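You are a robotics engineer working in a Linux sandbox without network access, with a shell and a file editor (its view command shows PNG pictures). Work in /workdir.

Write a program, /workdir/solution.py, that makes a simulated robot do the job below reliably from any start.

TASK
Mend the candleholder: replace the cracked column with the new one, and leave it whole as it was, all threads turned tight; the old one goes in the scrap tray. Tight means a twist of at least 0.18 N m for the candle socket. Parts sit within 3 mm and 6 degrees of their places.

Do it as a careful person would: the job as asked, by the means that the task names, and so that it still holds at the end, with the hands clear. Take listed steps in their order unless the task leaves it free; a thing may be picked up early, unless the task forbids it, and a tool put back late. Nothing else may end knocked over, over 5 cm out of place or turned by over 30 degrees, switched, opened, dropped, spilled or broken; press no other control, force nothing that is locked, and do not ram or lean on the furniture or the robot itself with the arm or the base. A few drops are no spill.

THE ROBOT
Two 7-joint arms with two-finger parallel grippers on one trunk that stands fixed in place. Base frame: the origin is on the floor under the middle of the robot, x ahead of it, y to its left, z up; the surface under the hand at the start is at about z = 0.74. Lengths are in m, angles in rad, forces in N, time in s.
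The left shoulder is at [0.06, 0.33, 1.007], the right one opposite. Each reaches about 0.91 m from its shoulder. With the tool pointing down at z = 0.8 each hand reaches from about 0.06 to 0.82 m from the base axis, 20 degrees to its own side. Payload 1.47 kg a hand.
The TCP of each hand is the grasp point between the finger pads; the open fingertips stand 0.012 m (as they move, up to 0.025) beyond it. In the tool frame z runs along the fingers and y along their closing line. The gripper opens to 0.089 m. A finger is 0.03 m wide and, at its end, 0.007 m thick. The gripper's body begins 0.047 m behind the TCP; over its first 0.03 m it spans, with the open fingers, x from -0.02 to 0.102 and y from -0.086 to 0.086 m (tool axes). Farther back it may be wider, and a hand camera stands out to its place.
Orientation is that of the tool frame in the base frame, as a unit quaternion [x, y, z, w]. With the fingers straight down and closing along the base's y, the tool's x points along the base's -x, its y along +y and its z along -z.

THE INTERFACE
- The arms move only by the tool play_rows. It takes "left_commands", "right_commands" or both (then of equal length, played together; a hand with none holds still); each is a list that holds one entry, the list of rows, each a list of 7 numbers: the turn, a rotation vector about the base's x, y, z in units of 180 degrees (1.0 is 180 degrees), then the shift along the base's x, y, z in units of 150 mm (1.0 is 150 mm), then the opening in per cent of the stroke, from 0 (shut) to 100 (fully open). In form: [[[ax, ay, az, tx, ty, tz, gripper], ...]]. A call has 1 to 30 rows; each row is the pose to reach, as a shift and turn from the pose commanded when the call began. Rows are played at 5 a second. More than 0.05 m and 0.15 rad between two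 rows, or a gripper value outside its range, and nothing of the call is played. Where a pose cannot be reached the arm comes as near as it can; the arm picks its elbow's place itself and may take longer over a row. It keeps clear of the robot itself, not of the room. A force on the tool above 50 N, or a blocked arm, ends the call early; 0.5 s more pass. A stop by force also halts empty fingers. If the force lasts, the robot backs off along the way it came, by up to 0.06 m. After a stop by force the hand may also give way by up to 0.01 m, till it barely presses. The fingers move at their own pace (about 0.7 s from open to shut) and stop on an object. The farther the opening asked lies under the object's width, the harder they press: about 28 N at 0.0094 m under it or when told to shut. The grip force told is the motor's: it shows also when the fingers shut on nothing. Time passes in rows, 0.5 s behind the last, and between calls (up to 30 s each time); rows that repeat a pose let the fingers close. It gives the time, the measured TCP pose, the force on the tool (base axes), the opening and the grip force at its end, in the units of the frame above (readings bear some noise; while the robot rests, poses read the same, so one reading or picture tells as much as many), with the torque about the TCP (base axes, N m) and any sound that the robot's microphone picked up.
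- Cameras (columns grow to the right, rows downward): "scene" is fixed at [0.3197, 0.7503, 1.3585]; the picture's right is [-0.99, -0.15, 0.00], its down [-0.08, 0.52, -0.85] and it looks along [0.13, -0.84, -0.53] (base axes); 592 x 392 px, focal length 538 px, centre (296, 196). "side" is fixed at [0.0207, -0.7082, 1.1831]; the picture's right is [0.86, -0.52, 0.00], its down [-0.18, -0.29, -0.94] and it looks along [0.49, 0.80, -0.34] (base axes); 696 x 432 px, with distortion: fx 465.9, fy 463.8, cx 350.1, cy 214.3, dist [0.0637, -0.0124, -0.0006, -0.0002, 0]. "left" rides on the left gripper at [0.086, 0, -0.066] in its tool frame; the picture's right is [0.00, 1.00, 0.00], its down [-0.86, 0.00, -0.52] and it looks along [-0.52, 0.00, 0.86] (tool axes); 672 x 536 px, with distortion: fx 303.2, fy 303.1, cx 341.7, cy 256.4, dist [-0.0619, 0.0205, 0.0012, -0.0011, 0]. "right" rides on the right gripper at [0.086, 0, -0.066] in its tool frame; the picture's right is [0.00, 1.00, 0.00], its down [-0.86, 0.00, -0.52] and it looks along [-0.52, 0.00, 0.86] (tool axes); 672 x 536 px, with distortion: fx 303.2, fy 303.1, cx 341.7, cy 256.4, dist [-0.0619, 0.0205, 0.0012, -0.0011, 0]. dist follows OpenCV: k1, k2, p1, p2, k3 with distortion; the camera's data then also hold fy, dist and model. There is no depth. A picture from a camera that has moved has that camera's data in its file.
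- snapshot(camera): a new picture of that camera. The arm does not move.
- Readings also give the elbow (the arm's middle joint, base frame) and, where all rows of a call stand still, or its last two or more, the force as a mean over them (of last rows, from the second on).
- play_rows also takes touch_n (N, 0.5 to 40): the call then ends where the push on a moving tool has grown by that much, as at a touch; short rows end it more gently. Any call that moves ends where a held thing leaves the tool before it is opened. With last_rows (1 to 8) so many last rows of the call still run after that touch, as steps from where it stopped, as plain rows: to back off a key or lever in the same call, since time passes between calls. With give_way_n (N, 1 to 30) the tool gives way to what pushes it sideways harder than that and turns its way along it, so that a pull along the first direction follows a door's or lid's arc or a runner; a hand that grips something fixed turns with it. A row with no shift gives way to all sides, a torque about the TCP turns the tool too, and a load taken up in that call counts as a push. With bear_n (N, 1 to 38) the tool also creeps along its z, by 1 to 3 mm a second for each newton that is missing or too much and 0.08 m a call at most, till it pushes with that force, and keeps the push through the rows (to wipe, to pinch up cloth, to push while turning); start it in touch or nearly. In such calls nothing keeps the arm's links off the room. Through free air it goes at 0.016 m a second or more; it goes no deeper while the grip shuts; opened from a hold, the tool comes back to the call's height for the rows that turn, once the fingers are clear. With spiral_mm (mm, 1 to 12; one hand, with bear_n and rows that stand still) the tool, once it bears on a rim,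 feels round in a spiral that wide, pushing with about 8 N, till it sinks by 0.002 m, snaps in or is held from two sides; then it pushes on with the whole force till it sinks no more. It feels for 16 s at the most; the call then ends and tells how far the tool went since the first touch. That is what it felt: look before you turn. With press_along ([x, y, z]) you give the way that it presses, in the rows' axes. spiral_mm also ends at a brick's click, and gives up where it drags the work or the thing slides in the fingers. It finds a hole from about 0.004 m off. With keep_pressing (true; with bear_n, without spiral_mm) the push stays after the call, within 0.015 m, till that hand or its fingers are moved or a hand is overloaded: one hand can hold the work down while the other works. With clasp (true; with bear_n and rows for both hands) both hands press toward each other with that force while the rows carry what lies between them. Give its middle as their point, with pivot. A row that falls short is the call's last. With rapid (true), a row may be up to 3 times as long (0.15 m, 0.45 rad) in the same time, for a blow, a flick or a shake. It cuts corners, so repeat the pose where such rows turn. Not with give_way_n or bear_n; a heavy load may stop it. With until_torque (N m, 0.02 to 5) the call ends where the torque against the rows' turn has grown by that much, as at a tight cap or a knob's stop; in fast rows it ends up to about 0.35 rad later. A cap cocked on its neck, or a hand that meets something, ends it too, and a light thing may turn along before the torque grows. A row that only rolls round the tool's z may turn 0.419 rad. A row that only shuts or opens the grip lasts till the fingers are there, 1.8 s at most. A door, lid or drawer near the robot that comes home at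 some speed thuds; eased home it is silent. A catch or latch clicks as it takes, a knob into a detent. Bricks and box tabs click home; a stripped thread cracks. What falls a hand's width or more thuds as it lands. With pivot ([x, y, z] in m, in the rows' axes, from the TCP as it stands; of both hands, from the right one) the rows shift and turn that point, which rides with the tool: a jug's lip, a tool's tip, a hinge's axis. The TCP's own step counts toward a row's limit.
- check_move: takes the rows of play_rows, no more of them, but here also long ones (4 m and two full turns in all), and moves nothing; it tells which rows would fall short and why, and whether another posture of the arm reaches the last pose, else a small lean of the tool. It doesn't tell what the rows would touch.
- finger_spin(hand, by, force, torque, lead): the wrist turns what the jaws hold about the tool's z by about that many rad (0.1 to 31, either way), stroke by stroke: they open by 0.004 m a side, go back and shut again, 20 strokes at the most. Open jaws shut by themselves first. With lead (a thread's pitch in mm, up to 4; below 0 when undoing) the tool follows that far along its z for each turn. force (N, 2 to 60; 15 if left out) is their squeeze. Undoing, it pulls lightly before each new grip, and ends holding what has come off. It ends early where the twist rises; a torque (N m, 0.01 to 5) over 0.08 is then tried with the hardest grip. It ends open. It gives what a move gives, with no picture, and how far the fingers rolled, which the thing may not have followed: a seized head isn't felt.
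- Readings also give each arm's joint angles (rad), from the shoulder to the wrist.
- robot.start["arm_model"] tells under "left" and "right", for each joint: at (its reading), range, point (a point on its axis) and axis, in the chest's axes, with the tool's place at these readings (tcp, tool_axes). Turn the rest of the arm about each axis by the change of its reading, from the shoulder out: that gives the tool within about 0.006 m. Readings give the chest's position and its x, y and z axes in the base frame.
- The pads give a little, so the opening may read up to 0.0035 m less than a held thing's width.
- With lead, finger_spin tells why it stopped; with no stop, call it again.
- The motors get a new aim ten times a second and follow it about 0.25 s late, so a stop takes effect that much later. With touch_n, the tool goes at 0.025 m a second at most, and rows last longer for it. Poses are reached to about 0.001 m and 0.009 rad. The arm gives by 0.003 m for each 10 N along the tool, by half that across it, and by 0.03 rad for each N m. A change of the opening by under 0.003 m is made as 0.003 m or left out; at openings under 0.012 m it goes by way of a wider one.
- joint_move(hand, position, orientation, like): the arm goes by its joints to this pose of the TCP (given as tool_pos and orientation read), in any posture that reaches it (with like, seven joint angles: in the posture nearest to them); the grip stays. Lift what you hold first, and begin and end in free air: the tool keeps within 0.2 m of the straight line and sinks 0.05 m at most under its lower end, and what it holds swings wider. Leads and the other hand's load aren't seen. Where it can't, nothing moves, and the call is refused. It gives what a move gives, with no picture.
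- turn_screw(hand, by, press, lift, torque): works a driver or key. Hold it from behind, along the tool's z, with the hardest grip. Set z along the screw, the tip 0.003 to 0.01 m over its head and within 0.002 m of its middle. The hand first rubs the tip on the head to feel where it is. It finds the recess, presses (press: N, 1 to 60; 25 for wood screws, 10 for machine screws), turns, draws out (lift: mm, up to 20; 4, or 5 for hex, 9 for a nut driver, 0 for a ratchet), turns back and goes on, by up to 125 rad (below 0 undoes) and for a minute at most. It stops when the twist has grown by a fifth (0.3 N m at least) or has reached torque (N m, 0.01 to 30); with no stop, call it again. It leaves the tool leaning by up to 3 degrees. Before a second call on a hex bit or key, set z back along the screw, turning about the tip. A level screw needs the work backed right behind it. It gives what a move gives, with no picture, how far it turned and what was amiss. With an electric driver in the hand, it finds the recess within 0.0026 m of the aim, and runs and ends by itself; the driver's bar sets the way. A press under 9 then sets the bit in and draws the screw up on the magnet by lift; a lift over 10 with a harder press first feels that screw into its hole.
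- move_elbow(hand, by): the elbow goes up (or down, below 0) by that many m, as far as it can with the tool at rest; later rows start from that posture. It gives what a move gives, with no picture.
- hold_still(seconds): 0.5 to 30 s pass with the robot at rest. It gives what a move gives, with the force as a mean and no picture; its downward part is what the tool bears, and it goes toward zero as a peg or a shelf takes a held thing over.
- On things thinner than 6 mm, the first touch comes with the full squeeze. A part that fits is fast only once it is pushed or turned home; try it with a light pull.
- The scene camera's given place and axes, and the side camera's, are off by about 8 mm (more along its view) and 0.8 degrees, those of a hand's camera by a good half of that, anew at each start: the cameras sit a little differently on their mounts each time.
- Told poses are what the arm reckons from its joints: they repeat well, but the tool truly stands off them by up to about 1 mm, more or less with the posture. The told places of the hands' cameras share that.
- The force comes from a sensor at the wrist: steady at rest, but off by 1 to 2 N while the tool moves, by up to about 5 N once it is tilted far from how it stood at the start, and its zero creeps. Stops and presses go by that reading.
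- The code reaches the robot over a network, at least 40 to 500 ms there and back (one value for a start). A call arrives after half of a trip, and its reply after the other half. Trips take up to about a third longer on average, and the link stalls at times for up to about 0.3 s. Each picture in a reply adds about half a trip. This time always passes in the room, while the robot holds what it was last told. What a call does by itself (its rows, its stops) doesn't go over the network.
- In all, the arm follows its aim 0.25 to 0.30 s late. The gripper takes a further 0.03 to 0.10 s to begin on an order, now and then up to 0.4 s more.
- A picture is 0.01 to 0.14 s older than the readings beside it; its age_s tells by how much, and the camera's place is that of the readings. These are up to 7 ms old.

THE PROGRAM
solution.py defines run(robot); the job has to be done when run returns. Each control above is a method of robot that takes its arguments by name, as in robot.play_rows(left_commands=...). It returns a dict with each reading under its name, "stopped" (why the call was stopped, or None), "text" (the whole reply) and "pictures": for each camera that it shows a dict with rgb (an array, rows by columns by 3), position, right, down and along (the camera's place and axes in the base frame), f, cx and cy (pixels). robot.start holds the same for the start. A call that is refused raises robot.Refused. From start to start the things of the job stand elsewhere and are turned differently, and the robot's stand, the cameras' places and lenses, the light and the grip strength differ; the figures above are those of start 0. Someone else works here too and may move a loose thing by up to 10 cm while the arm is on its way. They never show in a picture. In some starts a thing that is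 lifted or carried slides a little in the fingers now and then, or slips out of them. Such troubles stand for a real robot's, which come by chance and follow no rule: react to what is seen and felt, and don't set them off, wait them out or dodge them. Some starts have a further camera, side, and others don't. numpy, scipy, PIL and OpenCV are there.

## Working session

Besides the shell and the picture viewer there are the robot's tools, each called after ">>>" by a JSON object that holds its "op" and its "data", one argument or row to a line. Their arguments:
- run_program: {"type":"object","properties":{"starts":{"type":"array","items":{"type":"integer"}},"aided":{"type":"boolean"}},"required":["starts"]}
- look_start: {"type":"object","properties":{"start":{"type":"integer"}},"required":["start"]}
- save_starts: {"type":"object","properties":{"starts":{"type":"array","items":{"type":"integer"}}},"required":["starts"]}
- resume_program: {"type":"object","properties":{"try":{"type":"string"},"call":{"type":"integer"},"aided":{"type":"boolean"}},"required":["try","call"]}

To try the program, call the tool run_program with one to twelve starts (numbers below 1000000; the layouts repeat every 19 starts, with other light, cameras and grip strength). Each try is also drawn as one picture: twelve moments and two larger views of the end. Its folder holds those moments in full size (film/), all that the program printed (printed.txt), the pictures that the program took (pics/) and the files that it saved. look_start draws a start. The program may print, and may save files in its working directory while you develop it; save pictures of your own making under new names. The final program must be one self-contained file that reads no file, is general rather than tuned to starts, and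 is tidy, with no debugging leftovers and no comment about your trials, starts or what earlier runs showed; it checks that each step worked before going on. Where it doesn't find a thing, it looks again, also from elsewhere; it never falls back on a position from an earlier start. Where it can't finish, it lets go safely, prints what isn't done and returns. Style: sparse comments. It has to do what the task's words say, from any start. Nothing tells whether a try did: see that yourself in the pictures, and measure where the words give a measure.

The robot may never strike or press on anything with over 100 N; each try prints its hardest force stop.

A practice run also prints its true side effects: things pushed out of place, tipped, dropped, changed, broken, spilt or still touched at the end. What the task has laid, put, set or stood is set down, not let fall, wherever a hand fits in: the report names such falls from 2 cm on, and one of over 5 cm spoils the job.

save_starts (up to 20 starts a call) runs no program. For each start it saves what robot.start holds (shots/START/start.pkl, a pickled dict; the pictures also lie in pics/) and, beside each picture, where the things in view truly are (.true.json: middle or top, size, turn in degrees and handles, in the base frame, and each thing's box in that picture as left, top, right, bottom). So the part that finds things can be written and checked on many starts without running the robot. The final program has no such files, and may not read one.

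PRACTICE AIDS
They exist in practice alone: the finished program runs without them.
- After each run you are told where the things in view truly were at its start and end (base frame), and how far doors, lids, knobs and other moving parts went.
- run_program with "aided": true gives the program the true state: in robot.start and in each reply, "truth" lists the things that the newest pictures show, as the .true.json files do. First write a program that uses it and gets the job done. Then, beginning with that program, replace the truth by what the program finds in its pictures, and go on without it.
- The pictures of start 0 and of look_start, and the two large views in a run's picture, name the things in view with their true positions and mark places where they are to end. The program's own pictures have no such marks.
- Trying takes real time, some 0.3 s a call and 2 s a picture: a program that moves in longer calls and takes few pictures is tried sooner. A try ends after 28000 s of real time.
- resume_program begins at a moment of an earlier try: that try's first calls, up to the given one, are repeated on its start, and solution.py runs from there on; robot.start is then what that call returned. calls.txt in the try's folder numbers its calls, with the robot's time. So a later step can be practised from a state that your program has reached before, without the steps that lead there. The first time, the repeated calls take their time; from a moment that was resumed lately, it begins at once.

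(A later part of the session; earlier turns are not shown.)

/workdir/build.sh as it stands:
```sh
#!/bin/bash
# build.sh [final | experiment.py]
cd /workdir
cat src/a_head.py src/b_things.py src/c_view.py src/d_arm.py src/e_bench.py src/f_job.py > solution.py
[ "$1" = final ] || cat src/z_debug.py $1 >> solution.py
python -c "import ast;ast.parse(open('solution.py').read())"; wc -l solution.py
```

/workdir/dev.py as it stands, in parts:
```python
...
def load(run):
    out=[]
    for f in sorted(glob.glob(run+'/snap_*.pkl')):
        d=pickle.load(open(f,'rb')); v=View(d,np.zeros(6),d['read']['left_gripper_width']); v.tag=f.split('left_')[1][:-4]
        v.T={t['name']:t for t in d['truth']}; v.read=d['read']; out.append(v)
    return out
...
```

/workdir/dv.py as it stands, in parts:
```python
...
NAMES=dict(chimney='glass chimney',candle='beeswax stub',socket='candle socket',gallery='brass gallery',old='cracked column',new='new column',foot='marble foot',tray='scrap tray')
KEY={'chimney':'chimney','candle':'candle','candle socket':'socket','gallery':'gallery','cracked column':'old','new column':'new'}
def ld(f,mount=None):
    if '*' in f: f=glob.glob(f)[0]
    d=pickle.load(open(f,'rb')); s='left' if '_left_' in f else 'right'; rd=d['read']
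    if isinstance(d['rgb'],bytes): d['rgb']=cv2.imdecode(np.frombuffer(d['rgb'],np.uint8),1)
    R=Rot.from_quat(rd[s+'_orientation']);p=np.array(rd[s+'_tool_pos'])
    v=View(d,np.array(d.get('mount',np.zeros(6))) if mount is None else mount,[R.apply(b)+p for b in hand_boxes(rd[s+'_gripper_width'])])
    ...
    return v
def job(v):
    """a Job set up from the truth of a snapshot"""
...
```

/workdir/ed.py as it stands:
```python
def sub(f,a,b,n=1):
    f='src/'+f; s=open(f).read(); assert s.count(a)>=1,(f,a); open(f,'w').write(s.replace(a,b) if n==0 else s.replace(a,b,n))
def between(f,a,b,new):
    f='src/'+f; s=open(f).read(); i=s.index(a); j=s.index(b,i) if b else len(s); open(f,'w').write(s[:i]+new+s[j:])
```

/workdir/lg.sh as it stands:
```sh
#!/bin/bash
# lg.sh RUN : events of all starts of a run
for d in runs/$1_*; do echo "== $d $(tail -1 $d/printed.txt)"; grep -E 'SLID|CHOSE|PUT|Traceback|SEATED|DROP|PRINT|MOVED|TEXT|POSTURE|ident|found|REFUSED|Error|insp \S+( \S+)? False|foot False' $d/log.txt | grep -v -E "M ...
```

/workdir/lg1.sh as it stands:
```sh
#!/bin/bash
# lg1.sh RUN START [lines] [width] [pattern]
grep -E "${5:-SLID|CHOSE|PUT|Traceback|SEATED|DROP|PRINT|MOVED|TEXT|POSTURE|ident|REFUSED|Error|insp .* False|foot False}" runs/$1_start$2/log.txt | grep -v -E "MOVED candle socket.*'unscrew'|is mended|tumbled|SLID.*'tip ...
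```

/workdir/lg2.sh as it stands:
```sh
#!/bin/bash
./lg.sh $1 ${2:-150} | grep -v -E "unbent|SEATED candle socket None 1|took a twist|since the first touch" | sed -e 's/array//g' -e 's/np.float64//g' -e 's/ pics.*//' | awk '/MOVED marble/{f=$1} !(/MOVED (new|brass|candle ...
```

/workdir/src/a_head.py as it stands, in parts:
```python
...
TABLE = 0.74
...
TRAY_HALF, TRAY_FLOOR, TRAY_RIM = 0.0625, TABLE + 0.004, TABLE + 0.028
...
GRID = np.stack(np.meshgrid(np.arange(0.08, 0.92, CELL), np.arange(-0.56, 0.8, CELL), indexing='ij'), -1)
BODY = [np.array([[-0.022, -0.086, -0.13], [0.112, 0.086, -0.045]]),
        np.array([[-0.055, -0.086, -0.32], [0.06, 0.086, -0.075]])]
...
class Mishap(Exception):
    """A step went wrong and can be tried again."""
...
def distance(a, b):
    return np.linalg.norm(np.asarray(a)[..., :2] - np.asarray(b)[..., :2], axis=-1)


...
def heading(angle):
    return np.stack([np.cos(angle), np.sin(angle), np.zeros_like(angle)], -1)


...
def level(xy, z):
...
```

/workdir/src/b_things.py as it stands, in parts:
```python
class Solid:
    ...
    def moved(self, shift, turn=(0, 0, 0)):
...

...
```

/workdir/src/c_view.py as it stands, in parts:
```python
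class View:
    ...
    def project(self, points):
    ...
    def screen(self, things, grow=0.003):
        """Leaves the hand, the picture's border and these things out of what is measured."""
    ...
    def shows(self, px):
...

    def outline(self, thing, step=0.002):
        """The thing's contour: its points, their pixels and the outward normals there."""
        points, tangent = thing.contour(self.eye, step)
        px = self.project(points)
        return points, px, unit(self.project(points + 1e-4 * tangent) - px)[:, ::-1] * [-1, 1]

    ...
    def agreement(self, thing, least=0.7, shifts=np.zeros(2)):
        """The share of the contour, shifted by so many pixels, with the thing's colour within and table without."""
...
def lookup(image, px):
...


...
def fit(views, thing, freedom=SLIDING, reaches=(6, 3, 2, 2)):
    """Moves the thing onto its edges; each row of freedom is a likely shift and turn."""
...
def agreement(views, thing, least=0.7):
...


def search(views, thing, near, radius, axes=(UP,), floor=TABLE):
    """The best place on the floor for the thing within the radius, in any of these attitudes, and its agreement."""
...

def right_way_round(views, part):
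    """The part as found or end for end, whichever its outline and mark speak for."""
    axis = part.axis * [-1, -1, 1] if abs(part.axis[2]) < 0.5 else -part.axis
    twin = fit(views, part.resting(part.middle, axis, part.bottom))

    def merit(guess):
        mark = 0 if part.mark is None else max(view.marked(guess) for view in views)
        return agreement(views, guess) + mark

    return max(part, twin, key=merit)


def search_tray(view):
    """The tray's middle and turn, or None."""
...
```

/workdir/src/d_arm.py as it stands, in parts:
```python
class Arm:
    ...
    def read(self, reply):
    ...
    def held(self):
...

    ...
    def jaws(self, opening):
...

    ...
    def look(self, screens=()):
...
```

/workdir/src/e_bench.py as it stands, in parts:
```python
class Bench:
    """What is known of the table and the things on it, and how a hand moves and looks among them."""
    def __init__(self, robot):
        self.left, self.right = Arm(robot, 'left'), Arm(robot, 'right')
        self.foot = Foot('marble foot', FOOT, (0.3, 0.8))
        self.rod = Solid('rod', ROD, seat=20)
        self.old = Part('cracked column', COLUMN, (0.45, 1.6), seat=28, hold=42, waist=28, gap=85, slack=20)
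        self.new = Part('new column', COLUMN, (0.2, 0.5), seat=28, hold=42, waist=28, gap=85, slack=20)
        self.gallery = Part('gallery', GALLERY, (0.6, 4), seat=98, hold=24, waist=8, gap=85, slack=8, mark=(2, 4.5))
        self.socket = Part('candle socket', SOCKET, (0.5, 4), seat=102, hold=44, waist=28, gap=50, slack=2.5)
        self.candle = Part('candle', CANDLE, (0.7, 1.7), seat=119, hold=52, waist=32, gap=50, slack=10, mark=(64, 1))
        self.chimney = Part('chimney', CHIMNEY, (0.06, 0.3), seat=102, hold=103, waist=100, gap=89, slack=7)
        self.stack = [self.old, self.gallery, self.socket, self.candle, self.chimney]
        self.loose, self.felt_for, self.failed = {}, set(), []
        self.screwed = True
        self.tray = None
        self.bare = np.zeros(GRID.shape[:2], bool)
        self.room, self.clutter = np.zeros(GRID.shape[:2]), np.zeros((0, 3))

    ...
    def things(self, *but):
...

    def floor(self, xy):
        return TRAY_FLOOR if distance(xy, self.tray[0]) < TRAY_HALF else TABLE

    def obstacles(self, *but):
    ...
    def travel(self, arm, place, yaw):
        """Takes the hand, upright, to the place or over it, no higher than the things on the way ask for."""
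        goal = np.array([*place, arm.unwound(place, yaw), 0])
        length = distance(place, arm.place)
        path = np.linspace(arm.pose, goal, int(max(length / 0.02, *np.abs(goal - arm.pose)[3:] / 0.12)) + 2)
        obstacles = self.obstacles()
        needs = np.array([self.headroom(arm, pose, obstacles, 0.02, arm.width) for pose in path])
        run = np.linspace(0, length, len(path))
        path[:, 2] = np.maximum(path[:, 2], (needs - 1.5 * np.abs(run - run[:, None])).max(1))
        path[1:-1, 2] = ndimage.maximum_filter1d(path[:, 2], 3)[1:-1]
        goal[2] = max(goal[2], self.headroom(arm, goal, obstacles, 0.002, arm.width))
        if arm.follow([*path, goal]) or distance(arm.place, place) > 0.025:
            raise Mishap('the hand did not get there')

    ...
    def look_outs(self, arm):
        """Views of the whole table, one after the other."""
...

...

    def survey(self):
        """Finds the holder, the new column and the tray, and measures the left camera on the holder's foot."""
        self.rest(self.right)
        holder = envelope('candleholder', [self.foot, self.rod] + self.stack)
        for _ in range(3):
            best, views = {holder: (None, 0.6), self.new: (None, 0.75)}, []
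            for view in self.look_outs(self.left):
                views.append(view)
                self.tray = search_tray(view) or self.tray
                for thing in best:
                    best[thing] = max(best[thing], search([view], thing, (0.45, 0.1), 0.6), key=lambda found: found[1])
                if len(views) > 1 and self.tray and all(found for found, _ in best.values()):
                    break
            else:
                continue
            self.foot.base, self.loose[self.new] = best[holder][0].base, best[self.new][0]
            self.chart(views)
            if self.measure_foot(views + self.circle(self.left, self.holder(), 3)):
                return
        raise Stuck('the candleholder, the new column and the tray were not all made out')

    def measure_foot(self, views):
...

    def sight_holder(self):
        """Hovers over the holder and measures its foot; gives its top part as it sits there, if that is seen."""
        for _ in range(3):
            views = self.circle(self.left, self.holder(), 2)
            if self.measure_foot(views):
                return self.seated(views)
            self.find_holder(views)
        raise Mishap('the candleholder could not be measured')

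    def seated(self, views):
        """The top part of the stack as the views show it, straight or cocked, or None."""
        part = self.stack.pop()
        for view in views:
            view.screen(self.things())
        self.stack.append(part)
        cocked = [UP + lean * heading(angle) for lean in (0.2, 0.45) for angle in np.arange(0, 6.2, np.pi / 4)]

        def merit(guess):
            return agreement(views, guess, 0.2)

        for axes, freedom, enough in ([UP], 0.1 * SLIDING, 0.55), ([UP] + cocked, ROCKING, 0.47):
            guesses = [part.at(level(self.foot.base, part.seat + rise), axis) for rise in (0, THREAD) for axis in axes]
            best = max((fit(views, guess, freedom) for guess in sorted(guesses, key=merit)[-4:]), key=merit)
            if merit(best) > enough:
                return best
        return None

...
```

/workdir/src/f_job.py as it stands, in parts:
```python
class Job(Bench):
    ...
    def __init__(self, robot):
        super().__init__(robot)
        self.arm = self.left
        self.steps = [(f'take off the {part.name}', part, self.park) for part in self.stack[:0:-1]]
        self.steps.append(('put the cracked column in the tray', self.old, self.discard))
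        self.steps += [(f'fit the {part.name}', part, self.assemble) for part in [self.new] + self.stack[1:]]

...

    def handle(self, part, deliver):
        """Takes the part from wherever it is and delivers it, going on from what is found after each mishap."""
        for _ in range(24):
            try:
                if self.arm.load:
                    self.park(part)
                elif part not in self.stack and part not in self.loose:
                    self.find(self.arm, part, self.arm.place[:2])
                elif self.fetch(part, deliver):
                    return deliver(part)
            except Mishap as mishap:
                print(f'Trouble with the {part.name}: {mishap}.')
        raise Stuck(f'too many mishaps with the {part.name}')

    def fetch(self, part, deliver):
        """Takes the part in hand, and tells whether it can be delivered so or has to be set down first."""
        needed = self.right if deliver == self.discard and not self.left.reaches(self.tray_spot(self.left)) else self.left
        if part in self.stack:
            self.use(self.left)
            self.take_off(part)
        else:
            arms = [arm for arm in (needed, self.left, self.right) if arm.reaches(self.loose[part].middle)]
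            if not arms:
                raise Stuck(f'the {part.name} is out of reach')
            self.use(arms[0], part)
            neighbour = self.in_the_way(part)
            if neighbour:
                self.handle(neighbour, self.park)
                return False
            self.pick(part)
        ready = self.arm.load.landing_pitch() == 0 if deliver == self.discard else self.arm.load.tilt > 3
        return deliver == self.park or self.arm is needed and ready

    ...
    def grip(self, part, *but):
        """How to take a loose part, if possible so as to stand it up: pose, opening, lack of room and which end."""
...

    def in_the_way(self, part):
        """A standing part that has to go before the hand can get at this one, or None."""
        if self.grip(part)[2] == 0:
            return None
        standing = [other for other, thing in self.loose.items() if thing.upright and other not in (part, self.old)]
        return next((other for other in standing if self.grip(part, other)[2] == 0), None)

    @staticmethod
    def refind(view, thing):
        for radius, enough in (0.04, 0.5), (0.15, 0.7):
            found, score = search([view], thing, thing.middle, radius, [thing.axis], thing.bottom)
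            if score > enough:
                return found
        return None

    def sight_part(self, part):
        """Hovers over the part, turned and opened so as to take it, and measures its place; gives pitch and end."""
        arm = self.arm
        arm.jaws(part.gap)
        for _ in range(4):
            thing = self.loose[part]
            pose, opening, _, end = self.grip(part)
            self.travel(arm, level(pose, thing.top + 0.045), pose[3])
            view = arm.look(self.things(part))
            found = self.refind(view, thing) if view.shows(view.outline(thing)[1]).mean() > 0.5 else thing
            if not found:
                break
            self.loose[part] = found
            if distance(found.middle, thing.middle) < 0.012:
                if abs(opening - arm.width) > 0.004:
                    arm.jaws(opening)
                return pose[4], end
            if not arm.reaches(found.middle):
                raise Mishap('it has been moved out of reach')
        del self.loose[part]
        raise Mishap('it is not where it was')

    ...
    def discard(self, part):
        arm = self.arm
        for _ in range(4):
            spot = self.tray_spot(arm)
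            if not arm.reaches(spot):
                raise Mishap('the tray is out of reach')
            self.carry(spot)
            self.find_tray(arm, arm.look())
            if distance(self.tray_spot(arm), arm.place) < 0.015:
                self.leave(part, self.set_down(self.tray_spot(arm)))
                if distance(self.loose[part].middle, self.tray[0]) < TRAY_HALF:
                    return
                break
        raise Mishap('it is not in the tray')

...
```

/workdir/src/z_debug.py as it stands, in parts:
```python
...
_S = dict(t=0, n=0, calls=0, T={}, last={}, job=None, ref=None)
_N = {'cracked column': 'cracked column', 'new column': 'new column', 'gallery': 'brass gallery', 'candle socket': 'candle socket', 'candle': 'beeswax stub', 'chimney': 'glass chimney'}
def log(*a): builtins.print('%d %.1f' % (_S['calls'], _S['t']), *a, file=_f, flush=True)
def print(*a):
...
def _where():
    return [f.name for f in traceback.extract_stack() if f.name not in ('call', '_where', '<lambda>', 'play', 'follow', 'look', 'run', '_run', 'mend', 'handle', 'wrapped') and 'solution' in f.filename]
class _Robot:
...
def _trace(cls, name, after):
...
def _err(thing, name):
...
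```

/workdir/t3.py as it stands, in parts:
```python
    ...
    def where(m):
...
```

```bash
cd /workdir; cat > t41.py <<'E'
from dv import *
import collections, multiprocessing as mp
def seq(d):
    T={}; out=[]; rng=np.random.default_rng(1)
    for f in sorted(glob.glob(d+'/snap_*')):
        if not any(k in f for k in ('sight_holder-circle','sight_part','look_outs')):
            T.update({t['name']:t for t in pickle.load(open(f,'rb'))['truth']}); continue
        v=ld(f); T.update(v.T); v.T=dict(T)
        if v.load or v.side!='left' or not any(v.mount): continue
        J=job(v)
        for part,thing in J.loose.items():
            if T[NAMES[KEY[part.name]]]['tilt']>5 or distance(thing.middle,v.p)<0.02: continue
            v.screen(J.things(part))
            row=[d[5:],f.split('snap_')[1][:3],part.name]
            for t in (thing.moved(level(rng.normal(0,.001,2),0)), thing.moved(rng.uniform(.05,.1)*heading(rng.uniform(0,6.3)))):
                vis=v.shows(v.outline(t)[1]).mean(); a=v.agreement(fit([v],t),0.3) if vis>0.1 else 0
                axis=t.base+np.linspace(.1,.9,9)[:,None]*t.height*t.axis; px=v.project(axis); s=v.shows(px)
                inner=np.median(lookup(v.tint,px)[s]) if s.sum()>4 else np.nan
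                g,sc=search([v],t,t.middle,0.14,[t.axis],t.bottom) if a<0.5 else (None,-1)
                row.append((vis,a,inner,sc,distance(g.middle,thing.middle) if g else -1))
            out.append(row)
    return out
if __name__=='__main__':
    ds=sorted(glob.glob('runs/027_*')+glob.glob('runs/030_*'))
    with mp.Pool(4) as p: R=sum(p.map(seq,ds),[])
    pickle.dump(R,open('o41.pkl','wb'))
E
nproc; time OMP_NUM_THREADS=1 python t41.py; python - <<'E'
import pickle,numpy as np
R=pickle.load(open('/workdir/o41.pkl','rb'))
np.set_printoptions(precision=2,suppress=True)
for n in sorted({r[2] for r in R}):
    A=np.array([r[3] for r in R if r[2]==n]);B=np.array([r[4] for r in R if r[2]==n])
    s=A[:,0]>.7; m=B[:,0]>.7
    print(n,len(A),'visible',s.sum(),'| there: agr',np.percentile(A[s,1],[0,2,10,50]),'inner',np.nanpercentile(A[s,2],[0,2,10,50]),'| gone: agr',np.percentile(B[m,1],[50,90,98]),'inner',np.nanpercentile(B[m,2],[10,50,75,90]))
    print('    false finds',np.sort(np.r_[A[A[:,4]>.015,3],B[B[:,4]>.015,3]])[-5:],'true finds when visible',np.percentile(np.where(B[s,4]<.015,B[s,3],0)[B[s,3]>=0],[2,10,25,50]))
E
```

```text
2
candle 219 visible 76 | there: agr [0.89 1.   1.   1.  ] inner [1.17 1.19 1.23 1.29] | gone: agr [0.01 0.02 0.02] inner [-0.04  0.    0.03  0.03]
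    false finds [0.16 0.28] true finds when visible [0.98 1.   1.   1.  ]
candle socket 136 visible 54 | there: agr [0.6  0.89 0.92 1.  ] inner [0.95 1.02 1.04 1.13] | gone: agr [0.01 0.1  0.17] inner [-0.03  0.01  0.03  0.06]
    false finds [0.09 0.1  0.11 0.13 0.16] true finds when visible [0.89 0.92 0.96 0.99]
chimney 286 visible 69 | there: agr [0.48 0.51 0.59 0.84] inner [0.08 0.09 0.09 0.13] | gone: agr [0.1  0.16 0.17] inner [-0.04 -0.    0.01  0.04]
    false finds [0.37 0.38 0.38 0.38 0.39] true finds when visible [0.52 0.61 0.73 0.84]
cracked column 131 visible 4 | there: agr [0.7  0.7  0.72 0.85] inner [0.53 0.54 0.55 0.61] | gone: agr [0.04 0.08 0.1 ] inner [0. 0. 0. 0.]
    false finds [0.03 0.03 0.39] true finds when visible [0.71 0.73 0.77 0.85]
gallery 70 visible 25 | there: agr [0.85 0.91 0.98 1.  ] inner [0.59 0.68 1.05 1.62] | gone: agr [0.01 0.02 0.03] inner [-0.01  0.01  0.02  0.04]
    false finds [0.05 0.07 0.07 0.15 0.15] true finds when visible [0.91 0.98 1.   1.  ]
new column 223 visible 89 | there: agr [0.76 0.78 0.83 0.93] inner [0.24 0.28 0.3  0.34] | gone: agr [0.03 0.06 0.12] inner [-0.02  0.01  0.03  0.07]
    false finds [0.18 0.18 0.22 0.25 0.61] true finds when visible [0.78 0.83 0.89 0.93]
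real	0m58.922s
user	1m54.156s
sys	0m0.782s
```

```bash
cd /workdir && python - <<'E'
exec(open('ed.py').read())
sub('a_head.py','''BODY = [''','''STRAY = np.array([[x, y, 0] for x, y in np.mgrid[-6:7, -6:7].reshape(2, -1).T * 0.022 if np.hypot(x, y) < 0.135])
BODY = [''')
sub('e_bench.py','''        self.loose, self.felt_for, self.failed = {}, set(), []
''','''        self.loose, self.checked, self.felt_for, self.failed = {}, set(), set(), []
''')
sub('e_bench.py','''        """Takes the hand, upright, to the place or over it, no higher than the things on the way ask for."""''',
'''        """Takes the hand, upright, to the place or over it, no higher than the things on the way ask for.
        A part that has not just been seen may be anywhere near its place."""''')
sub('e_bench.py','''        obstacles = self.obstacles()
        needs = np.array(''','''        unchecked = [thing for part, thing in self.loose.items() if part not in self.checked]
        obstacles = np.vstack([self.obstacles()] + [level(thing.middle, thing.top) + STRAY for thing in unchecked])
        needs = np.array(''')
sub('e_bench.py','''    def survey(self):''','''    def watch(self, view, *but):
        """Notes which loose parts the view shows, and follows those that have been moved."""
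        for part, thing in self.loose.items():
            if part not in but:
                view.screen(self.things(part))
                found = thing if view.agreement(fit([view], thing), 0.3) > 0.45 else search_again(view, thing)
                if found:
                    self.loose[part] = found
                    self.checked.add(part)
                elif view.covers(thing):
                    self.checked.discard(part)

    def survey(self):''')
sub('e_bench.py','''            if self.measure_foot(views):
                return self.seated(views)
''','''            if self.measure_foot(views):
                for view in views:
                    self.watch(view)
                return self.seated(views)
''')
sub('e_bench.py','''                view.screen(self.things())
                thing, score = search([view], sought''','''                self.watch(view)
                view.screen(self.things())
                thing, score = search([view], sought''')
sub('c_view.py','''    def outline(self, thing''','''    def covers(self, thing):
        return self.shows(self.outline(thing)[1]).mean() > 0.5

    def outline(self, thing''')
sub('c_view.py','''def right_way_round''','''def search_again(view, thing):
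    """The thing where it was or a little way off, resting as before, or None."""
    for radius, enough in (0.04, 0.5), (0.15, 0.7):
        found, score = search([view], thing, thing.middle, radius, [thing.axis], thing.bottom)
        if score > enough:
            return found
    return None


def right_way_round''')
between('f_job.py','    @staticmethod\n    def refind','    def sight_part','')
sub('f_job.py','''            view = arm.look(self.things(part))
            found = self.refind(view, thing) if view.shows(view.outline(thing)[1]).mean() > 0.5 else thing
            if not found:
                break
            self.loose[part] = found
            if distance(found.middle, thing.middle) < 0.012:
''','''            view, before = arm.look(), self.things()
            self.watch(view, part)
            view.screen(self.things(part))
            found = search_again(view, thing) if view.covers(thing) else thing
            if not found:
                break
            self.loose[part] = found
            if all(distance(a.middle, b.middle) < 0.012 for a, b in zip(before, self.things())):
''')
sub('f_job.py','''        needed = self.right if''','''        self.checked.clear()
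        needed = self.right if''')
between('f_job.py','        self.steps = [(f','    def handle','''        self.scrapping = ('put the cracked column in the tray', self.old, self.discard)
        self.steps = [(f'take off the {part.name}', part, self.park) for part in self.stack[:0:-1]] + [self.scrapping]
        self.steps += [(f'fit the {part.name}', part, self.assemble) for part in [self.new] + self.stack[1:]]

    def mend(self):
        self.survey()
        self.work()
        for view in itertools.islice(self.look_outs(self.left), 2):
            self.tray = search_tray(view) or self.tray
            self.watch(view)
        if not self.in_tray(self.loose[self.old].middle):
            self.steps.append(self.scrapping)
            self.work()

    def work(self):
        while self.steps:
            self.handle(*self.steps[0][1:])
            self.steps.pop(0)

''')
sub('e_bench.py','''    def floor(self, xy):
        return TRAY_FLOOR if distance(xy, self.tray[0]) < TRAY_HALF else TABLE
''','''    def in_tray(self, xy):
        return distance(xy, self.tray[0]) < TRAY_HALF

    def floor(self, xy):
        return TRAY_FLOOR if self.in_tray(xy) else TABLE
''')
sub('f_job.py','if distance(self.loose[part].middle, self.tray[0]) < TRAY_HALF:','if self.in_tray(self.loose[part].middle):')
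s=open('src/z_debug.py').read()
s=s.replace("'mend', 'handle'","'mend', 'work', 'handle'")
s+='''_watch = Bench.watch
def watch(s, view, *but):
    before = dict(s.loose); _watch(s, view, *but)
    for p, t in s.loose.items():
        if t is not before[p] and distance(t.middle, before[p].middle) > 0.006: log('  WATCH', p.name, before[p].middle, '->', t.middle, 'err', _err(t, _N[p.name]), _S['n'] - 1)
Bench.watch = watch
_trace(Job, 'carry', lambda s, r, *a: log('  carried', s.arm.load.name, 'unchecked', [p.name for p in s.loose if p not in s.checked], 'bottom %.3f' % s.arm.held.bottom))
'''
open('src/z_debug.py','w').write(s)
E
sed -i 's/SLID|CHOSE/WATCH|SLID|CHOSE/' lg.sh lg1.sh; ./build.sh; sed -n '/def sight_part/,/def pick/p' src/f_job.py
```

```text
1409 solution.py
    def sight_part(self, part):
        """Hovers over the part, turned and opened so as to take it, and measures its place; gives pitch and end."""
        arm = self.arm
        arm.jaws(part.gap)
        for _ in range(4):
            thing = self.loose[part]
            pose, opening, _, end = self.grip(part)
            self.travel(arm, level(pose, thing.top + 0.045), pose[3])
            view, before = arm.look(), self.things()
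            self.watch(view, part)
            view.screen(self.things(part))
            found = search_again(view, thing) if view.covers(thing) else thing
            if not found:
                break
            self.loose[part] = found
            if all(distance(a.middle, b.middle) < 0.012 for a, b in zip(before, self.things())):
                if abs(opening - arm.width) > 0.004:
                    arm.jaws(opening)
                return pose[4], end
            if not arm.reaches(found.middle):
                raise Mishap('it has been moved out of reach')
        del self.loose[part]
        raise Mishap('it is not where it was')

    def pick(self, part):
```

```bash
cd /workdir && python - <<'E'
exec(open('ed.py').read())
between('f_job.py','    def sight_part','    def pick','''    def sight_part(self, part):
        """Hovers over the part, turned and opened so as to take it, and measures its place; gives pitch and end."""
        arm, thing, before = self.arm, self.loose[part], self.things()
        pose, opening, _, end = self.grip(part)
        arm.jaws(opening)
        self.travel(arm, level(pose, thing.top + 0.045), pose[3])
        view = arm.look()
        self.watch(view, part)
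        view.screen(self.things(part))
        found = search_again(view, thing) if view.covers(thing) else thing
        if not found:
            del self.loose[part]
            raise Mishap('it is not where it was')
        self.loose[part] = found
        if any(distance(a.middle, b.middle) > 0.012 for a, b in zip(before, self.things())):
            raise Mishap('things have been moved')
        return pose[4], end

''')
E
./build.sh; grep -n "def test\|jaws(part.gap)" src/f_job.py
```

```text
1403 solution.py
103:        arm.jaws(part.gap)
```

>>> {"op": "run_program", "data": {
  "starts": [51,72,80,85,86,87,88,89,90,91,92,93],
  "aided": true
}}

```text
start 51: the program ran to its end; ended at 599 s after 319 calls; force stops 0; side effects: none; picture: runs/032_start51/film.png
truly, at the start (base frame, m): marble foot middle [0.434, 0.159, 0.796], turned -134.0 degrees; new column middle [0.587, 0.261, 0.775], turned 143.0 degrees; brass gallery middle [0.434, 0.159, 0.846], turned -134.0 degrees; beeswax stub middle [0.434, 0.159, 0.889], turned -134.0 degrees; glass chimney middle [0.434, 0.159, 0.902], turned -134.0 degrees; candle socket middle [0.434, 0.159, 0.862], turned -134.0 degrees; cracked column middle [0.434, 0.159, 0.803], turned -134.0 degrees; lamp scrap top [0.492, -0.027, 0.744], turned 124.0 degrees; scrap tray middle [0.492, -0.027, 0.754], turned 124.0 degrees
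truly, at the end (base frame, m): marble foot middle [0.434, 0.156, 0.796], turned -131.0 degrees; new column middle [0.435, 0.156, 0.803], turned 143.0 degrees; brass gallery middle [0.435, 0.155, 0.846], turned -131.0 degrees; beeswax stub middle [0.434, 0.155, 0.889], turned -134.0 degrees; glass chimney middle [0.435, 0.156, 0.902], turned -134.0 degrees; candle socket middle [0.434, 0.156, 0.862], turned -171.0 degrees; cracked column middle [0.496, -0.028, 0.779], turned -131.0 degrees; lamp scrap top [0.492, -0.027, 0.744], turned 124.0 degrees
The candle socket took a twist of 0.32 N m.
The candleholder is mended.
t 598.9 calls 319 pics 70 cpu 21

start 72: the program ran to its end; ended at 612 s after 312 calls; force stops 0; side effects: none; picture: runs/032_start72/film.png
truly, at the start (base frame, m): marble foot middle [0.448, 0.167, 0.796], turned -124.0 degrees; new column middle [0.263, 0.035, 0.775], turned -98.0 degrees; brass gallery middle [0.448, 0.167, 0.846], turned -124.0 degrees; beeswax stub middle [0.448, 0.167, 0.889], turned -124.0 degrees; glass chimney middle [0.448, 0.167, 0.902], turned -124.0 degrees; candle socket middle [0.448, 0.167, 0.862], turned -124.0 degrees; cracked column middle [0.448, 0.167, 0.803], turned -124.0 degrees; lamp scrap top [0.38, -0.17, 0.744], turned -90.0 degrees; scrap tray middle [0.38, -0.17, 0.754], turned -90.0 degrees; leaflet middle [0.741, 0.165, 0.873], turned -91.0 degrees
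truly, at the end (base frame, m): marble foot middle [0.448, 0.167, 0.796], turned -125.0 degrees; new column middle [0.449, 0.167, 0.803], turned -99.0 degrees; brass gallery middle [0.449, 0.167, 0.846], turned 161.0 degrees; beeswax stub middle [0.448, 0.167, 0.889], turned -124.0 degrees; glass chimney middle [0.448, 0.167, 0.902], turned -125.0 degrees; candle socket middle [0.448, 0.167, 0.862], turned 130.0 degrees; cracked column middle [0.38, -0.176, 0.779], turned -125.0 degrees; lamp scrap top [0.38, -0.17, 0.744], turned -90.0 degrees
The candle socket took a twist of 0.32 N m.
The candleholder is mended.
t 612.3 calls 312 pics 66 cpu 19

start 80: the program ran to its end; ended at 524 s after 310 calls; force stops 0; side effects: none; picture: runs/032_start80/film.png
truly, at the start (base frame, m): marble foot middle [0.386, 0.154, 0.796], turned -168.0 degrees; new column middle [0.47, 0.026, 0.775], turned -154.0 degrees; brass gallery middle [0.386, 0.154, 0.846], turned -168.0 degrees; beeswax stub middle [0.386, 0.154, 0.889], turned -168.0 degrees; glass chimney middle [0.386, 0.154, 0.902], turned -168.0 degrees; candle socket middle [0.386, 0.154, 0.862], turned -168.0 degrees; cracked column middle [0.386, 0.154, 0.803], turned -168.0 degrees; lamp scrap top [0.38, -0.17, 0.744], turned -90.0 degrees; scrap tray middle [0.38, -0.17, 0.754], turned -90.0 degrees; leaflet middle [0.684, 0.14, 0.873], turned -107.0 degrees
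truly, at the end (base frame, m): marble foot middle [0.39, 0.155, 0.796], turned -173.0 degrees; new column middle [0.391, 0.155, 0.803], turned -99.0 degrees; brass gallery middle [0.391, 0.154, 0.846], turned -173.0 degrees; beeswax stub middle [0.39, 0.154, 0.889], turned -168.0 degrees; glass chimney middle [0.391, 0.154, 0.902], turned -168.0 degrees; candle socket middle [0.39, 0.155, 0.862], turned 63.0 degrees; cracked column middle [0.38, -0.177, 0.779], turned -167.0 degrees; lamp scrap top [0.38, -0.17, 0.744], turned -90.0 degrees
The candle socket took a twist of 0.27 N m.
The candleholder is mended.
t 524.3 calls 310 pics 67 cpu 22

start 85: the program ran to its end; ended at 527 s after 323 calls; force stops 0; side effects: none; picture: runs/032_start85/film.png
truly, at the start (base frame, m): marble foot middle [0.517, 0.265, 0.796], turned -85.0 degrees; new column middle [0.297, 0.14, 0.775], turned -10.0 degrees; brass gallery middle [0.517, 0.265, 0.846], turned -85.0 degrees; beeswax stub middle [0.517, 0.265, 0.889], turned -85.0 degrees; glass chimney middle [0.517, 0.265, 0.902], turned -85.0 degrees; candle socket middle [0.517, 0.265, 0.862], turned -85.0 degrees; cracked column middle [0.517, 0.265, 0.803], turned -85.0 degrees; lamp scrap top [0.374, -0.063, 0.744], turned 71.0 degrees; scrap tray middle [0.374, -0.063, 0.754], turned 71.0 degrees
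truly, at the end (base frame, m): marble foot middle [0.517, 0.265, 0.796], turned -85.0 degrees; new column middle [0.517, 0.265, 0.803], turned -10.0 degrees; brass gallery middle [0.517, 0.265, 0.846], turned -89.0 degrees; beeswax stub middle [0.517, 0.265, 0.889], turned -79.0 degrees; glass chimney middle [0.517, 0.264, 0.902], turned -86.0 degrees; candle socket middle [0.517, 0.265, 0.862], turned 149.0 degrees; cracked column middle [0.372, -0.068, 0.779], turned -100.0 degrees; lamp scrap top [0.374, -0.063, 0.744], turned 71.0 degrees
The candle socket took a twist of 0.39 N m.
The candleholder is mended.
t 526.9 calls 323 pics 69 cpu 21

start 86: the program ran to its end; ended at 614 s after 336 calls; force stops 0; side effects: none; picture: runs/032_start86/film.png
truly, at the start (base frame, m): marble foot middle [0.559, 0.351, 0.796], turned -122.0 degrees; new column middle [0.554, 0.167, 0.775], turned 120.0 degrees; brass gallery middle [0.559, 0.351, 0.846], turned -122.0 degrees; beeswax stub middle [0.559, 0.351, 0.889], turned -122.0 degrees; glass chimney middle [0.559, 0.351, 0.902], turned -122.0 degrees; candle socket middle [0.559, 0.351, 0.862], turned -122.0 degrees; cracked column middle [0.559, 0.351, 0.803], turned -122.0 degrees; lamp scrap top [0.458, -0.006, 0.744], turned 37.0 degrees; scrap tray middle [0.458, -0.006, 0.754], turned 37.0 degrees
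truly, at the end (base frame, m): marble foot middle [0.559, 0.351, 0.796], turned -122.0 degrees; new column middle [0.56, 0.35, 0.803], turned 119.0 degrees; brass gallery middle [0.559, 0.35, 0.846], turned -122.0 degrees; beeswax stub middle [0.559, 0.35, 0.889], turned -122.0 degrees; glass chimney middle [0.56, 0.351, 0.902], turned -116.0 degrees; candle socket middle [0.559, 0.351, 0.862], turned 74.0 degrees; cracked column middle [0.456, -0.008, 0.779], turned -127.0 degrees; lamp scrap top [0.458, -0.006, 0.744], turned 37.0 degrees
The candle socket took a twist of 0.35 N m.
The candleholder is mended.
t 613.6 calls 336 pics 70 cpu 19

start 87: the program ran to its end; ended at 635 s after 352 calls; force stops 0; side effects: none; picture: runs/032_start87/film.png
truly, at the start (base frame, m): marble foot middle [0.517, 0.031, 0.796], turned -102.0 degrees; new column middle [0.399, -0.058, 0.775], turned -121.0 degrees; brass gallery middle [0.517, 0.031, 0.846], turned -102.0 degrees; beeswax stub middle [0.517, 0.031, 0.889], turned -102.0 degrees; glass chimney middle [0.517, 0.031, 0.902], turned -102.0 degrees; candle socket middle [0.517, 0.031, 0.862], turned -102.0 degrees; cracked column middle [0.517, 0.031, 0.803], turned -102.0 degrees; lamp scrap top [0.43, -0.27, 0.744], turned -90.0 degrees; scrap tray middle [0.43, -0.27, 0.754], turned -90.0 degrees
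truly, at the end (base frame, m): marble foot middle [0.517, 0.03, 0.796], turned -102.0 degrees; new column middle [0.518, 0.03, 0.803], turned -122.0 degrees; brass gallery middle [0.518, 0.03, 0.846], turned -100.0 degrees; beeswax stub middle [0.517, 0.031, 0.889], turned -102.0 degrees; glass chimney middle [0.519, 0.031, 0.902], turned -96.0 degrees; candle socket middle [0.517, 0.03, 0.862], turned 121.0 degrees; cracked column middle [0.433, -0.266, 0.779], turned -102.0 degrees; lamp scrap top [0.43, -0.27, 0.744], turned -90.0 degrees; scrap tray middle [0.43, -0.27, 0.754], turned -90.0 degrees
The candle socket took a twist of 0.31 N m.
The candleholder is mended.
t 634.9 calls 352 pics 73 cpu 22

start 88: the program ran to its end; ended at 630 s after 366 calls; force stops 0; side effects: none; picture: runs/032_start88/film.png
truly, at the start (base frame, m): marble foot middle [0.38, 0.071, 0.796], turned -101.0 degrees; new column middle [0.495, 0.193, 0.775], turned 73.0 degrees; brass gallery middle [0.38, 0.071, 0.846], turned -101.0 degrees; beeswax stub middle [0.38, 0.071, 0.889], turned -101.0 degrees; glass chimney middle [0.38, 0.071, 0.902], turned -101.0 degrees; candle socket middle [0.38, 0.071, 0.862], turned -101.0 degrees; cracked column middle [0.38, 0.071, 0.803], turned -101.0 degrees; lamp scrap top [0.38, -0.22, 0.744], turned -90.0 degrees; leaflet middle [0.686, 0.15, 0.873], turned -80.0 degrees; scrap tray middle [0.38, -0.22, 0.754], turned -90.0 degrees
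truly, at the end (base frame, m): marble foot middle [0.381, 0.07, 0.796], turned -101.0 degrees; new column middle [0.381, 0.069, 0.803], turned 114.0 degrees; brass gallery middle [0.381, 0.07, 0.846], turned 98.0 degrees; beeswax stub middle [0.381, 0.07, 0.889], turned -101.0 degrees; glass chimney middle [0.381, 0.071, 0.902], turned -103.0 degrees; candle socket middle [0.381, 0.07, 0.862], turned -103.0 degrees; cracked column middle [0.38, -0.228, 0.779], turned -101.0 degrees; lamp scrap top [0.38, -0.22, 0.744], turned -90.0 degrees; scrap tray middle [0.38, -0.22, 0.754], turned -90.0 degrees
The candle socket took a twist of 0.32 N m.
The candleholder is mended.
t 630.2 calls 366 pics 78 cpu 29

start 89: the program ran to its end; ended at 565 s after 309 calls; force stops 0; side effects: none; picture: runs/032_start89/film.png
truly, at the start (base frame, m): marble foot middle [0.435, 0.159, 0.796], turned -134.0 degrees; new column middle [0.588, 0.26, 0.775], turned 143.0 degrees; brass gallery middle [0.435, 0.159, 0.846], turned -134.0 degrees; beeswax stub middle [0.435, 0.159, 0.889], turned -134.0 degrees; glass chimney middle [0.435, 0.159, 0.902], turned -134.0 degrees; candle socket middle [0.435, 0.159, 0.862], turned -134.0 degrees; cracked column middle [0.435, 0.159, 0.803], turned -134.0 degrees; lamp scrap top [0.492, -0.027, 0.744], turned 124.0 degrees; scrap tray middle [0.492, -0.027, 0.754], turned 124.0 degrees
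truly, at the end (base frame, m): marble foot middle [0.435, 0.159, 0.796], turned -133.0 degrees; new column middle [0.436, 0.159, 0.803], turned 143.0 degrees; brass gallery middle [0.435, 0.159, 0.846], turned -133.0 degrees; beeswax stub middle [0.436, 0.159, 0.889], turned -133.0 degrees; glass chimney middle [0.436, 0.16, 0.902], turned -134.0 degrees; candle socket middle [0.435, 0.159, 0.862], turned 68.0 degrees; cracked column middle [0.496, -0.029, 0.779], turned -135.0 degrees; lamp scrap top [0.492, -0.027, 0.744], turned 124.0 degrees
The candle socket took a twist of 0.33 N m.
The candleholder is mended.
t 565.0 calls 309 pics 65 cpu 20

start 90: the program ran to its end; ended at 546 s after 334 calls; force stops 0; side effects: none; picture: runs/032_start90/film.png
truly, at the start (base frame, m): marble foot middle [0.323, 0.094, 0.796], turned -27.0 degrees; new column middle [0.355, -0.097, 0.775], turned 12.0 degrees; brass gallery middle [0.323, 0.094, 0.846], turned -27.0 degrees; beeswax stub middle [0.323, 0.094, 0.889], turned -27.0 degrees; glass chimney middle [0.323, 0.094, 0.902], turned -27.0 degrees; candle socket middle [0.323, 0.094, 0.862], turned -27.0 degrees; cracked column middle [0.323, 0.094, 0.803], turned -27.0 degrees; lamp scrap top [0.38, -0.27, 0.744], turned -90.0 degrees
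truly, at the end (base frame, m): marble foot middle [0.324, 0.093, 0.796], turned -27.0 degrees; new column middle [0.324, 0.093, 0.803], turned 12.0 degrees; brass gallery middle [0.324, 0.093, 0.846], turned -27.0 degrees; beeswax stub middle [0.324, 0.093, 0.889], turned -28.0 degrees; glass chimney middle [0.324, 0.094, 0.902], turned -28.0 degrees; candle socket middle [0.324, 0.093, 0.862], turned 43.0 degrees; cracked column middle [0.372, -0.26, 0.779], turned -23.0 degrees; lamp scrap top [0.38, -0.27, 0.744], turned -90.0 degrees; scrap tray middle [0.38, -0.27, 0.754], turned -90.0 degrees
The candle socket took a twist of 0.31 N m.
The candleholder is mended.
t 546.5 calls 334 pics 71 cpu 22

start 91: the program ran to its end; ended at 583 s after 336 calls; force stops 0; side effects: none; picture: runs/032_start91/film.png
truly, at the start (base frame, m): marble foot middle [0.448, 0.167, 0.796], turned -124.0 degrees; new column middle [0.263, 0.035, 0.775], turned -98.0 degrees; brass gallery middle [0.448, 0.167, 0.846], turned -124.0 degrees; beeswax stub middle [0.448, 0.167, 0.889], turned -124.0 degrees; glass chimney middle [0.448, 0.167, 0.902], turned -124.0 degrees; candle socket middle [0.448, 0.167, 0.862], turned -124.0 degrees; cracked column middle [0.448, 0.167, 0.803], turned -124.0 degrees; lamp scrap top [0.38, -0.17, 0.744], turned -90.0 degrees; scrap tray middle [0.38, -0.17, 0.754], turned -90.0 degrees
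truly, at the end (base frame, m): marble foot middle [0.449, 0.166, 0.796], turned -129.0 degrees; new column middle [0.45, 0.166, 0.803], turned -101.0 degrees; brass gallery middle [0.449, 0.166, 0.846], turned -129.0 degrees; beeswax stub middle [0.449, 0.166, 0.889], turned -125.0 degrees; glass chimney middle [0.449, 0.166, 0.902], turned -126.0 degrees; candle socket middle [0.449, 0.166, 0.862], turned -109.0 degrees; cracked column middle [0.38, -0.177, 0.779], turned -126.0 degrees; lamp scrap top [0.38, -0.17, 0.744], turned -90.0 degrees
The candle socket took a twist of 0.39 N m.
The candleholder is mended.
t 583.3 calls 336 pics 68 cpu 22

start 92: the program ran to its end; ended at 650 s after 320 calls; force stops 0; side effects: none; picture: runs/032_start92/film.png
truly, at the start (base frame, m): marble foot middle [0.514, 0.244, 0.796], turned -61.0 degrees; new column middle [0.533, 0.03, 0.775], turned -97.0 degrees; brass gallery middle [0.514, 0.244, 0.846], turned -61.0 degrees; beeswax stub middle [0.514, 0.244, 0.889], turned -61.0 degrees; glass chimney middle [0.514, 0.244, 0.902], turned -61.0 degrees; candle socket middle [0.514, 0.244, 0.862], turned -61.0 degrees; cracked column middle [0.514, 0.244, 0.803], turned -61.0 degrees; lamp scrap top [0.48, -0.17, 0.744], turned -90.0 degrees; scrap tray middle [0.48, -0.17, 0.754], turned -90.0 degrees; leaflet middle [0.784, 0.128, 0.873], turned -100.0 degrees
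truly, at the end (base frame, m): marble foot middle [0.515, 0.247, 0.796], turned -57.0 degrees; new column middle [0.515, 0.247, 0.803], turned -98.0 degrees; brass gallery middle [0.516, 0.247, 0.846], turned -59.0 degrees; beeswax stub middle [0.515, 0.246, 0.889], turned -60.0 degrees; glass chimney middle [0.515, 0.247, 0.902], turned -62.0 degrees; candle socket middle [0.515, 0.247, 0.862], turned 177.0 degrees; cracked column middle [0.48, -0.176, 0.779], turned -57.0 degrees; lamp scrap top [0.48, -0.17, 0.744], turned -90.0 degrees
The candle socket took a twist of 0.33 N m.
The candleholder is mended.
t 650.1 calls 320 pics 67 cpu 21

start 93: the program ran to its end; ended at 662 s after 337 calls; force stops 0; side effects: none; picture: runs/032_start93/film.png
truly, at the start (base frame, m): marble foot middle [0.465, 0.195, 0.796], turned -75.0 degrees; new column middle [0.535, 0.035, 0.775], turned 115.0 degrees; brass gallery middle [0.465, 0.195, 0.846], turned -75.0 degrees; beeswax stub middle [0.465, 0.195, 0.889], turned -75.0 degrees; glass chimney middle [0.465, 0.195, 0.902], turned -75.0 degrees; candle socket middle [0.465, 0.195, 0.862], turned -75.0 degrees; cracked column middle [0.465, 0.195, 0.803], turned -75.0 degrees; lamp scrap top [0.43, -0.22, 0.744], turned -90.0 degrees; scrap tray middle [0.43, -0.22, 0.754], turned -90.0 degrees
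truly, at the end (base frame, m): marble foot middle [0.464, 0.195, 0.796], turned -77.0 degrees; new column middle [0.465, 0.196, 0.803], turned 113.0 degrees; brass gallery middle [0.465, 0.196, 0.846], turned -77.0 degrees; beeswax stub middle [0.465, 0.195, 0.889], turned -77.0 degrees; glass chimney middle [0.465, 0.197, 0.902], turned -75.0 degrees; candle socket middle [0.464, 0.195, 0.862], turned 174.0 degrees; cracked column middle [0.43, -0.217, 0.779], turned -75.0 degrees; lamp scrap top [0.43, -0.22, 0.744], turned -90.0 degrees
The candle socket took a twist of 0.31 N m.
The candleholder is mended.
t 661.5 calls 337 pics 70 cpu 23
```

```bash
cd /workdir && ls && ./lg2.sh 032 | cut -c1-220 | head -150
```

```text
build.sh
cal.pkl
dev.py
dv.py
e1.py
e2.py
e3.py
e4.py
ed.py
lg.sh
lg1.sh
lg2.sh
lib0.py
mont.py
o1.txt
o2.txt
o41.pkl
ov.py
pics
prof0.pkl
runs
sheet.py
shots
solution.py
src
src_bak1
src_bak2
start0
t1.py
t10.py
t11.py
t12.py
t2.py
t20.py
t21.py
t22.py
t23.py
t24.py
t25.py
t26.py
t27.py
t28.py
t29.py
t3.py
t30.py
t31.py
t32.py
t33.py
t34.py
t35.py
t36.py
t37.py
t38.py
t4.py
t40.py
t41.py
t5.py
t6.py
t7.py
t8.py
t9.py
v
x1.py
x2.py
x3.py
x4.py
x5.py
x6.py
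x7.py
== runs/032_start51 t 598.9 calls 319
184 368.8 MOVED candle socket [0.576, 0.399, 0.76] -> [0.655, 0.448, 0.76] -155.0 tilt 0 hand [0.5758, 0.3982, 0.7832] [fetch, pick, reach_down, go]
186 370.6 PRINT Trouble with the candle socket: the fingers did not get round it.
189 374.5 PRINT Trouble with the candle socket: things have been moved.
== runs/032_start72 t 612.3 calls 312
150 323.0 MOVED new column [0.263, 0.035, 0.775] -> [0.219, -0.047, 0.775] -99.0 tilt 0 hand [0.2581, 0.0359, 0.855] [fetch, pick, sight_part, travel]
151 323.0 PRINT Trouble with the new column: things have been moved.
== runs/032_start80 t 524.3 calls 310
== runs/032_start85 t 526.9 calls 323
47 94.3 SLID beeswax stub [-2.4 0.1 46.5] tilt 0 w 0.0208 z 0.8165 [park, set_down, shift]
49 95.3 PRINT Trouble with the candle: it touched down early.
50 98.7 SLID beeswax stub [-2. -0.3 49.4] tilt 0 w 0.0205 z 0.8414 [park, carry, travel]
== runs/032_start86 t 613.6 calls 336
290 517.1 SLID glass chimney [-0.3 0.2 51.2] tilt 0 w 0.0469 z 1.0642 [assemble, travel]
302 557.2 PRINT Trouble with the chimney: it does not go home.
== runs/032_start87 t 634.9 calls 352
338 607.1 SLID glass chimney [ 0. 0.7 45.6] tilt 0 w 0.05 z 1.0656 [assemble, settle, go]
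== runs/032_start88 t 630.2 calls 366
23 54.8 TEXT [stopped in row 21 (left hand): the held thing left the tool] [fetch, take_off, draw_off, shift]
24 56.2 PRINT Trouble with the chimney: it is not in the fingers.
31 68.5 found chimney on seat
157 284.8 SLID brass gallery [ -9.4 -3.6 124.6] tilt 2 w 0.0 z 0.8736 [park, carry, travel]
157 284.8 TEXT [heard: thud, stopped in row 7 (left hand): the held thing left the tool] [park, carry, travel]
158 286.0 PRINT Trouble with the gallery: it is not in the fingers.
169 303.6 ident gallery True (([0.4 , 0.18, 0.75]), ([0., 0., 1.]), ([-0.2, -0.3, 0.5])) true tilt 0 35
169 303.6 found gallery loose
181 327.2 SLID brass gallery [-8.4 0.1 15.2] tilt 31 w 0.0595 z 0.8152 [fetch, pick, tip]
183 334.7 SLID brass gallery [-7.6 0.3 15.8] tilt 0 w 0.0592 z 0.8064 [park, set_down, tip]
== runs/032_start89 t 565.0 calls 309
== runs/032_start90 t 546.5 calls 334
153 263.7 TEXT [stopped in row 8 (left hand): the held thing left the tool] [fetch, take_off, draw_off, shift]
156 267.4 PRINT Trouble with the cracked column: it did not come off cleanly.
163 279.6 found cracked column on seat
290 480.8 SEATED candle socket (([0.32, 0.09, 0.86]), (0.04156479219537759)) 1 58
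== runs/032_start91 t 583.3 calls 336
== runs/032_start92 t 650.1 calls 320
== runs/032_start93 t 661.5 calls 337
141 296.8 TEXT [stopped in row 13 (left hand): the held thing left the tool] [fetch, take_off, draw_off, shift]
142 298.3 PRINT Trouble with the cracked column: it is not in the fingers.
149 312.6 found cracked column on seat
```

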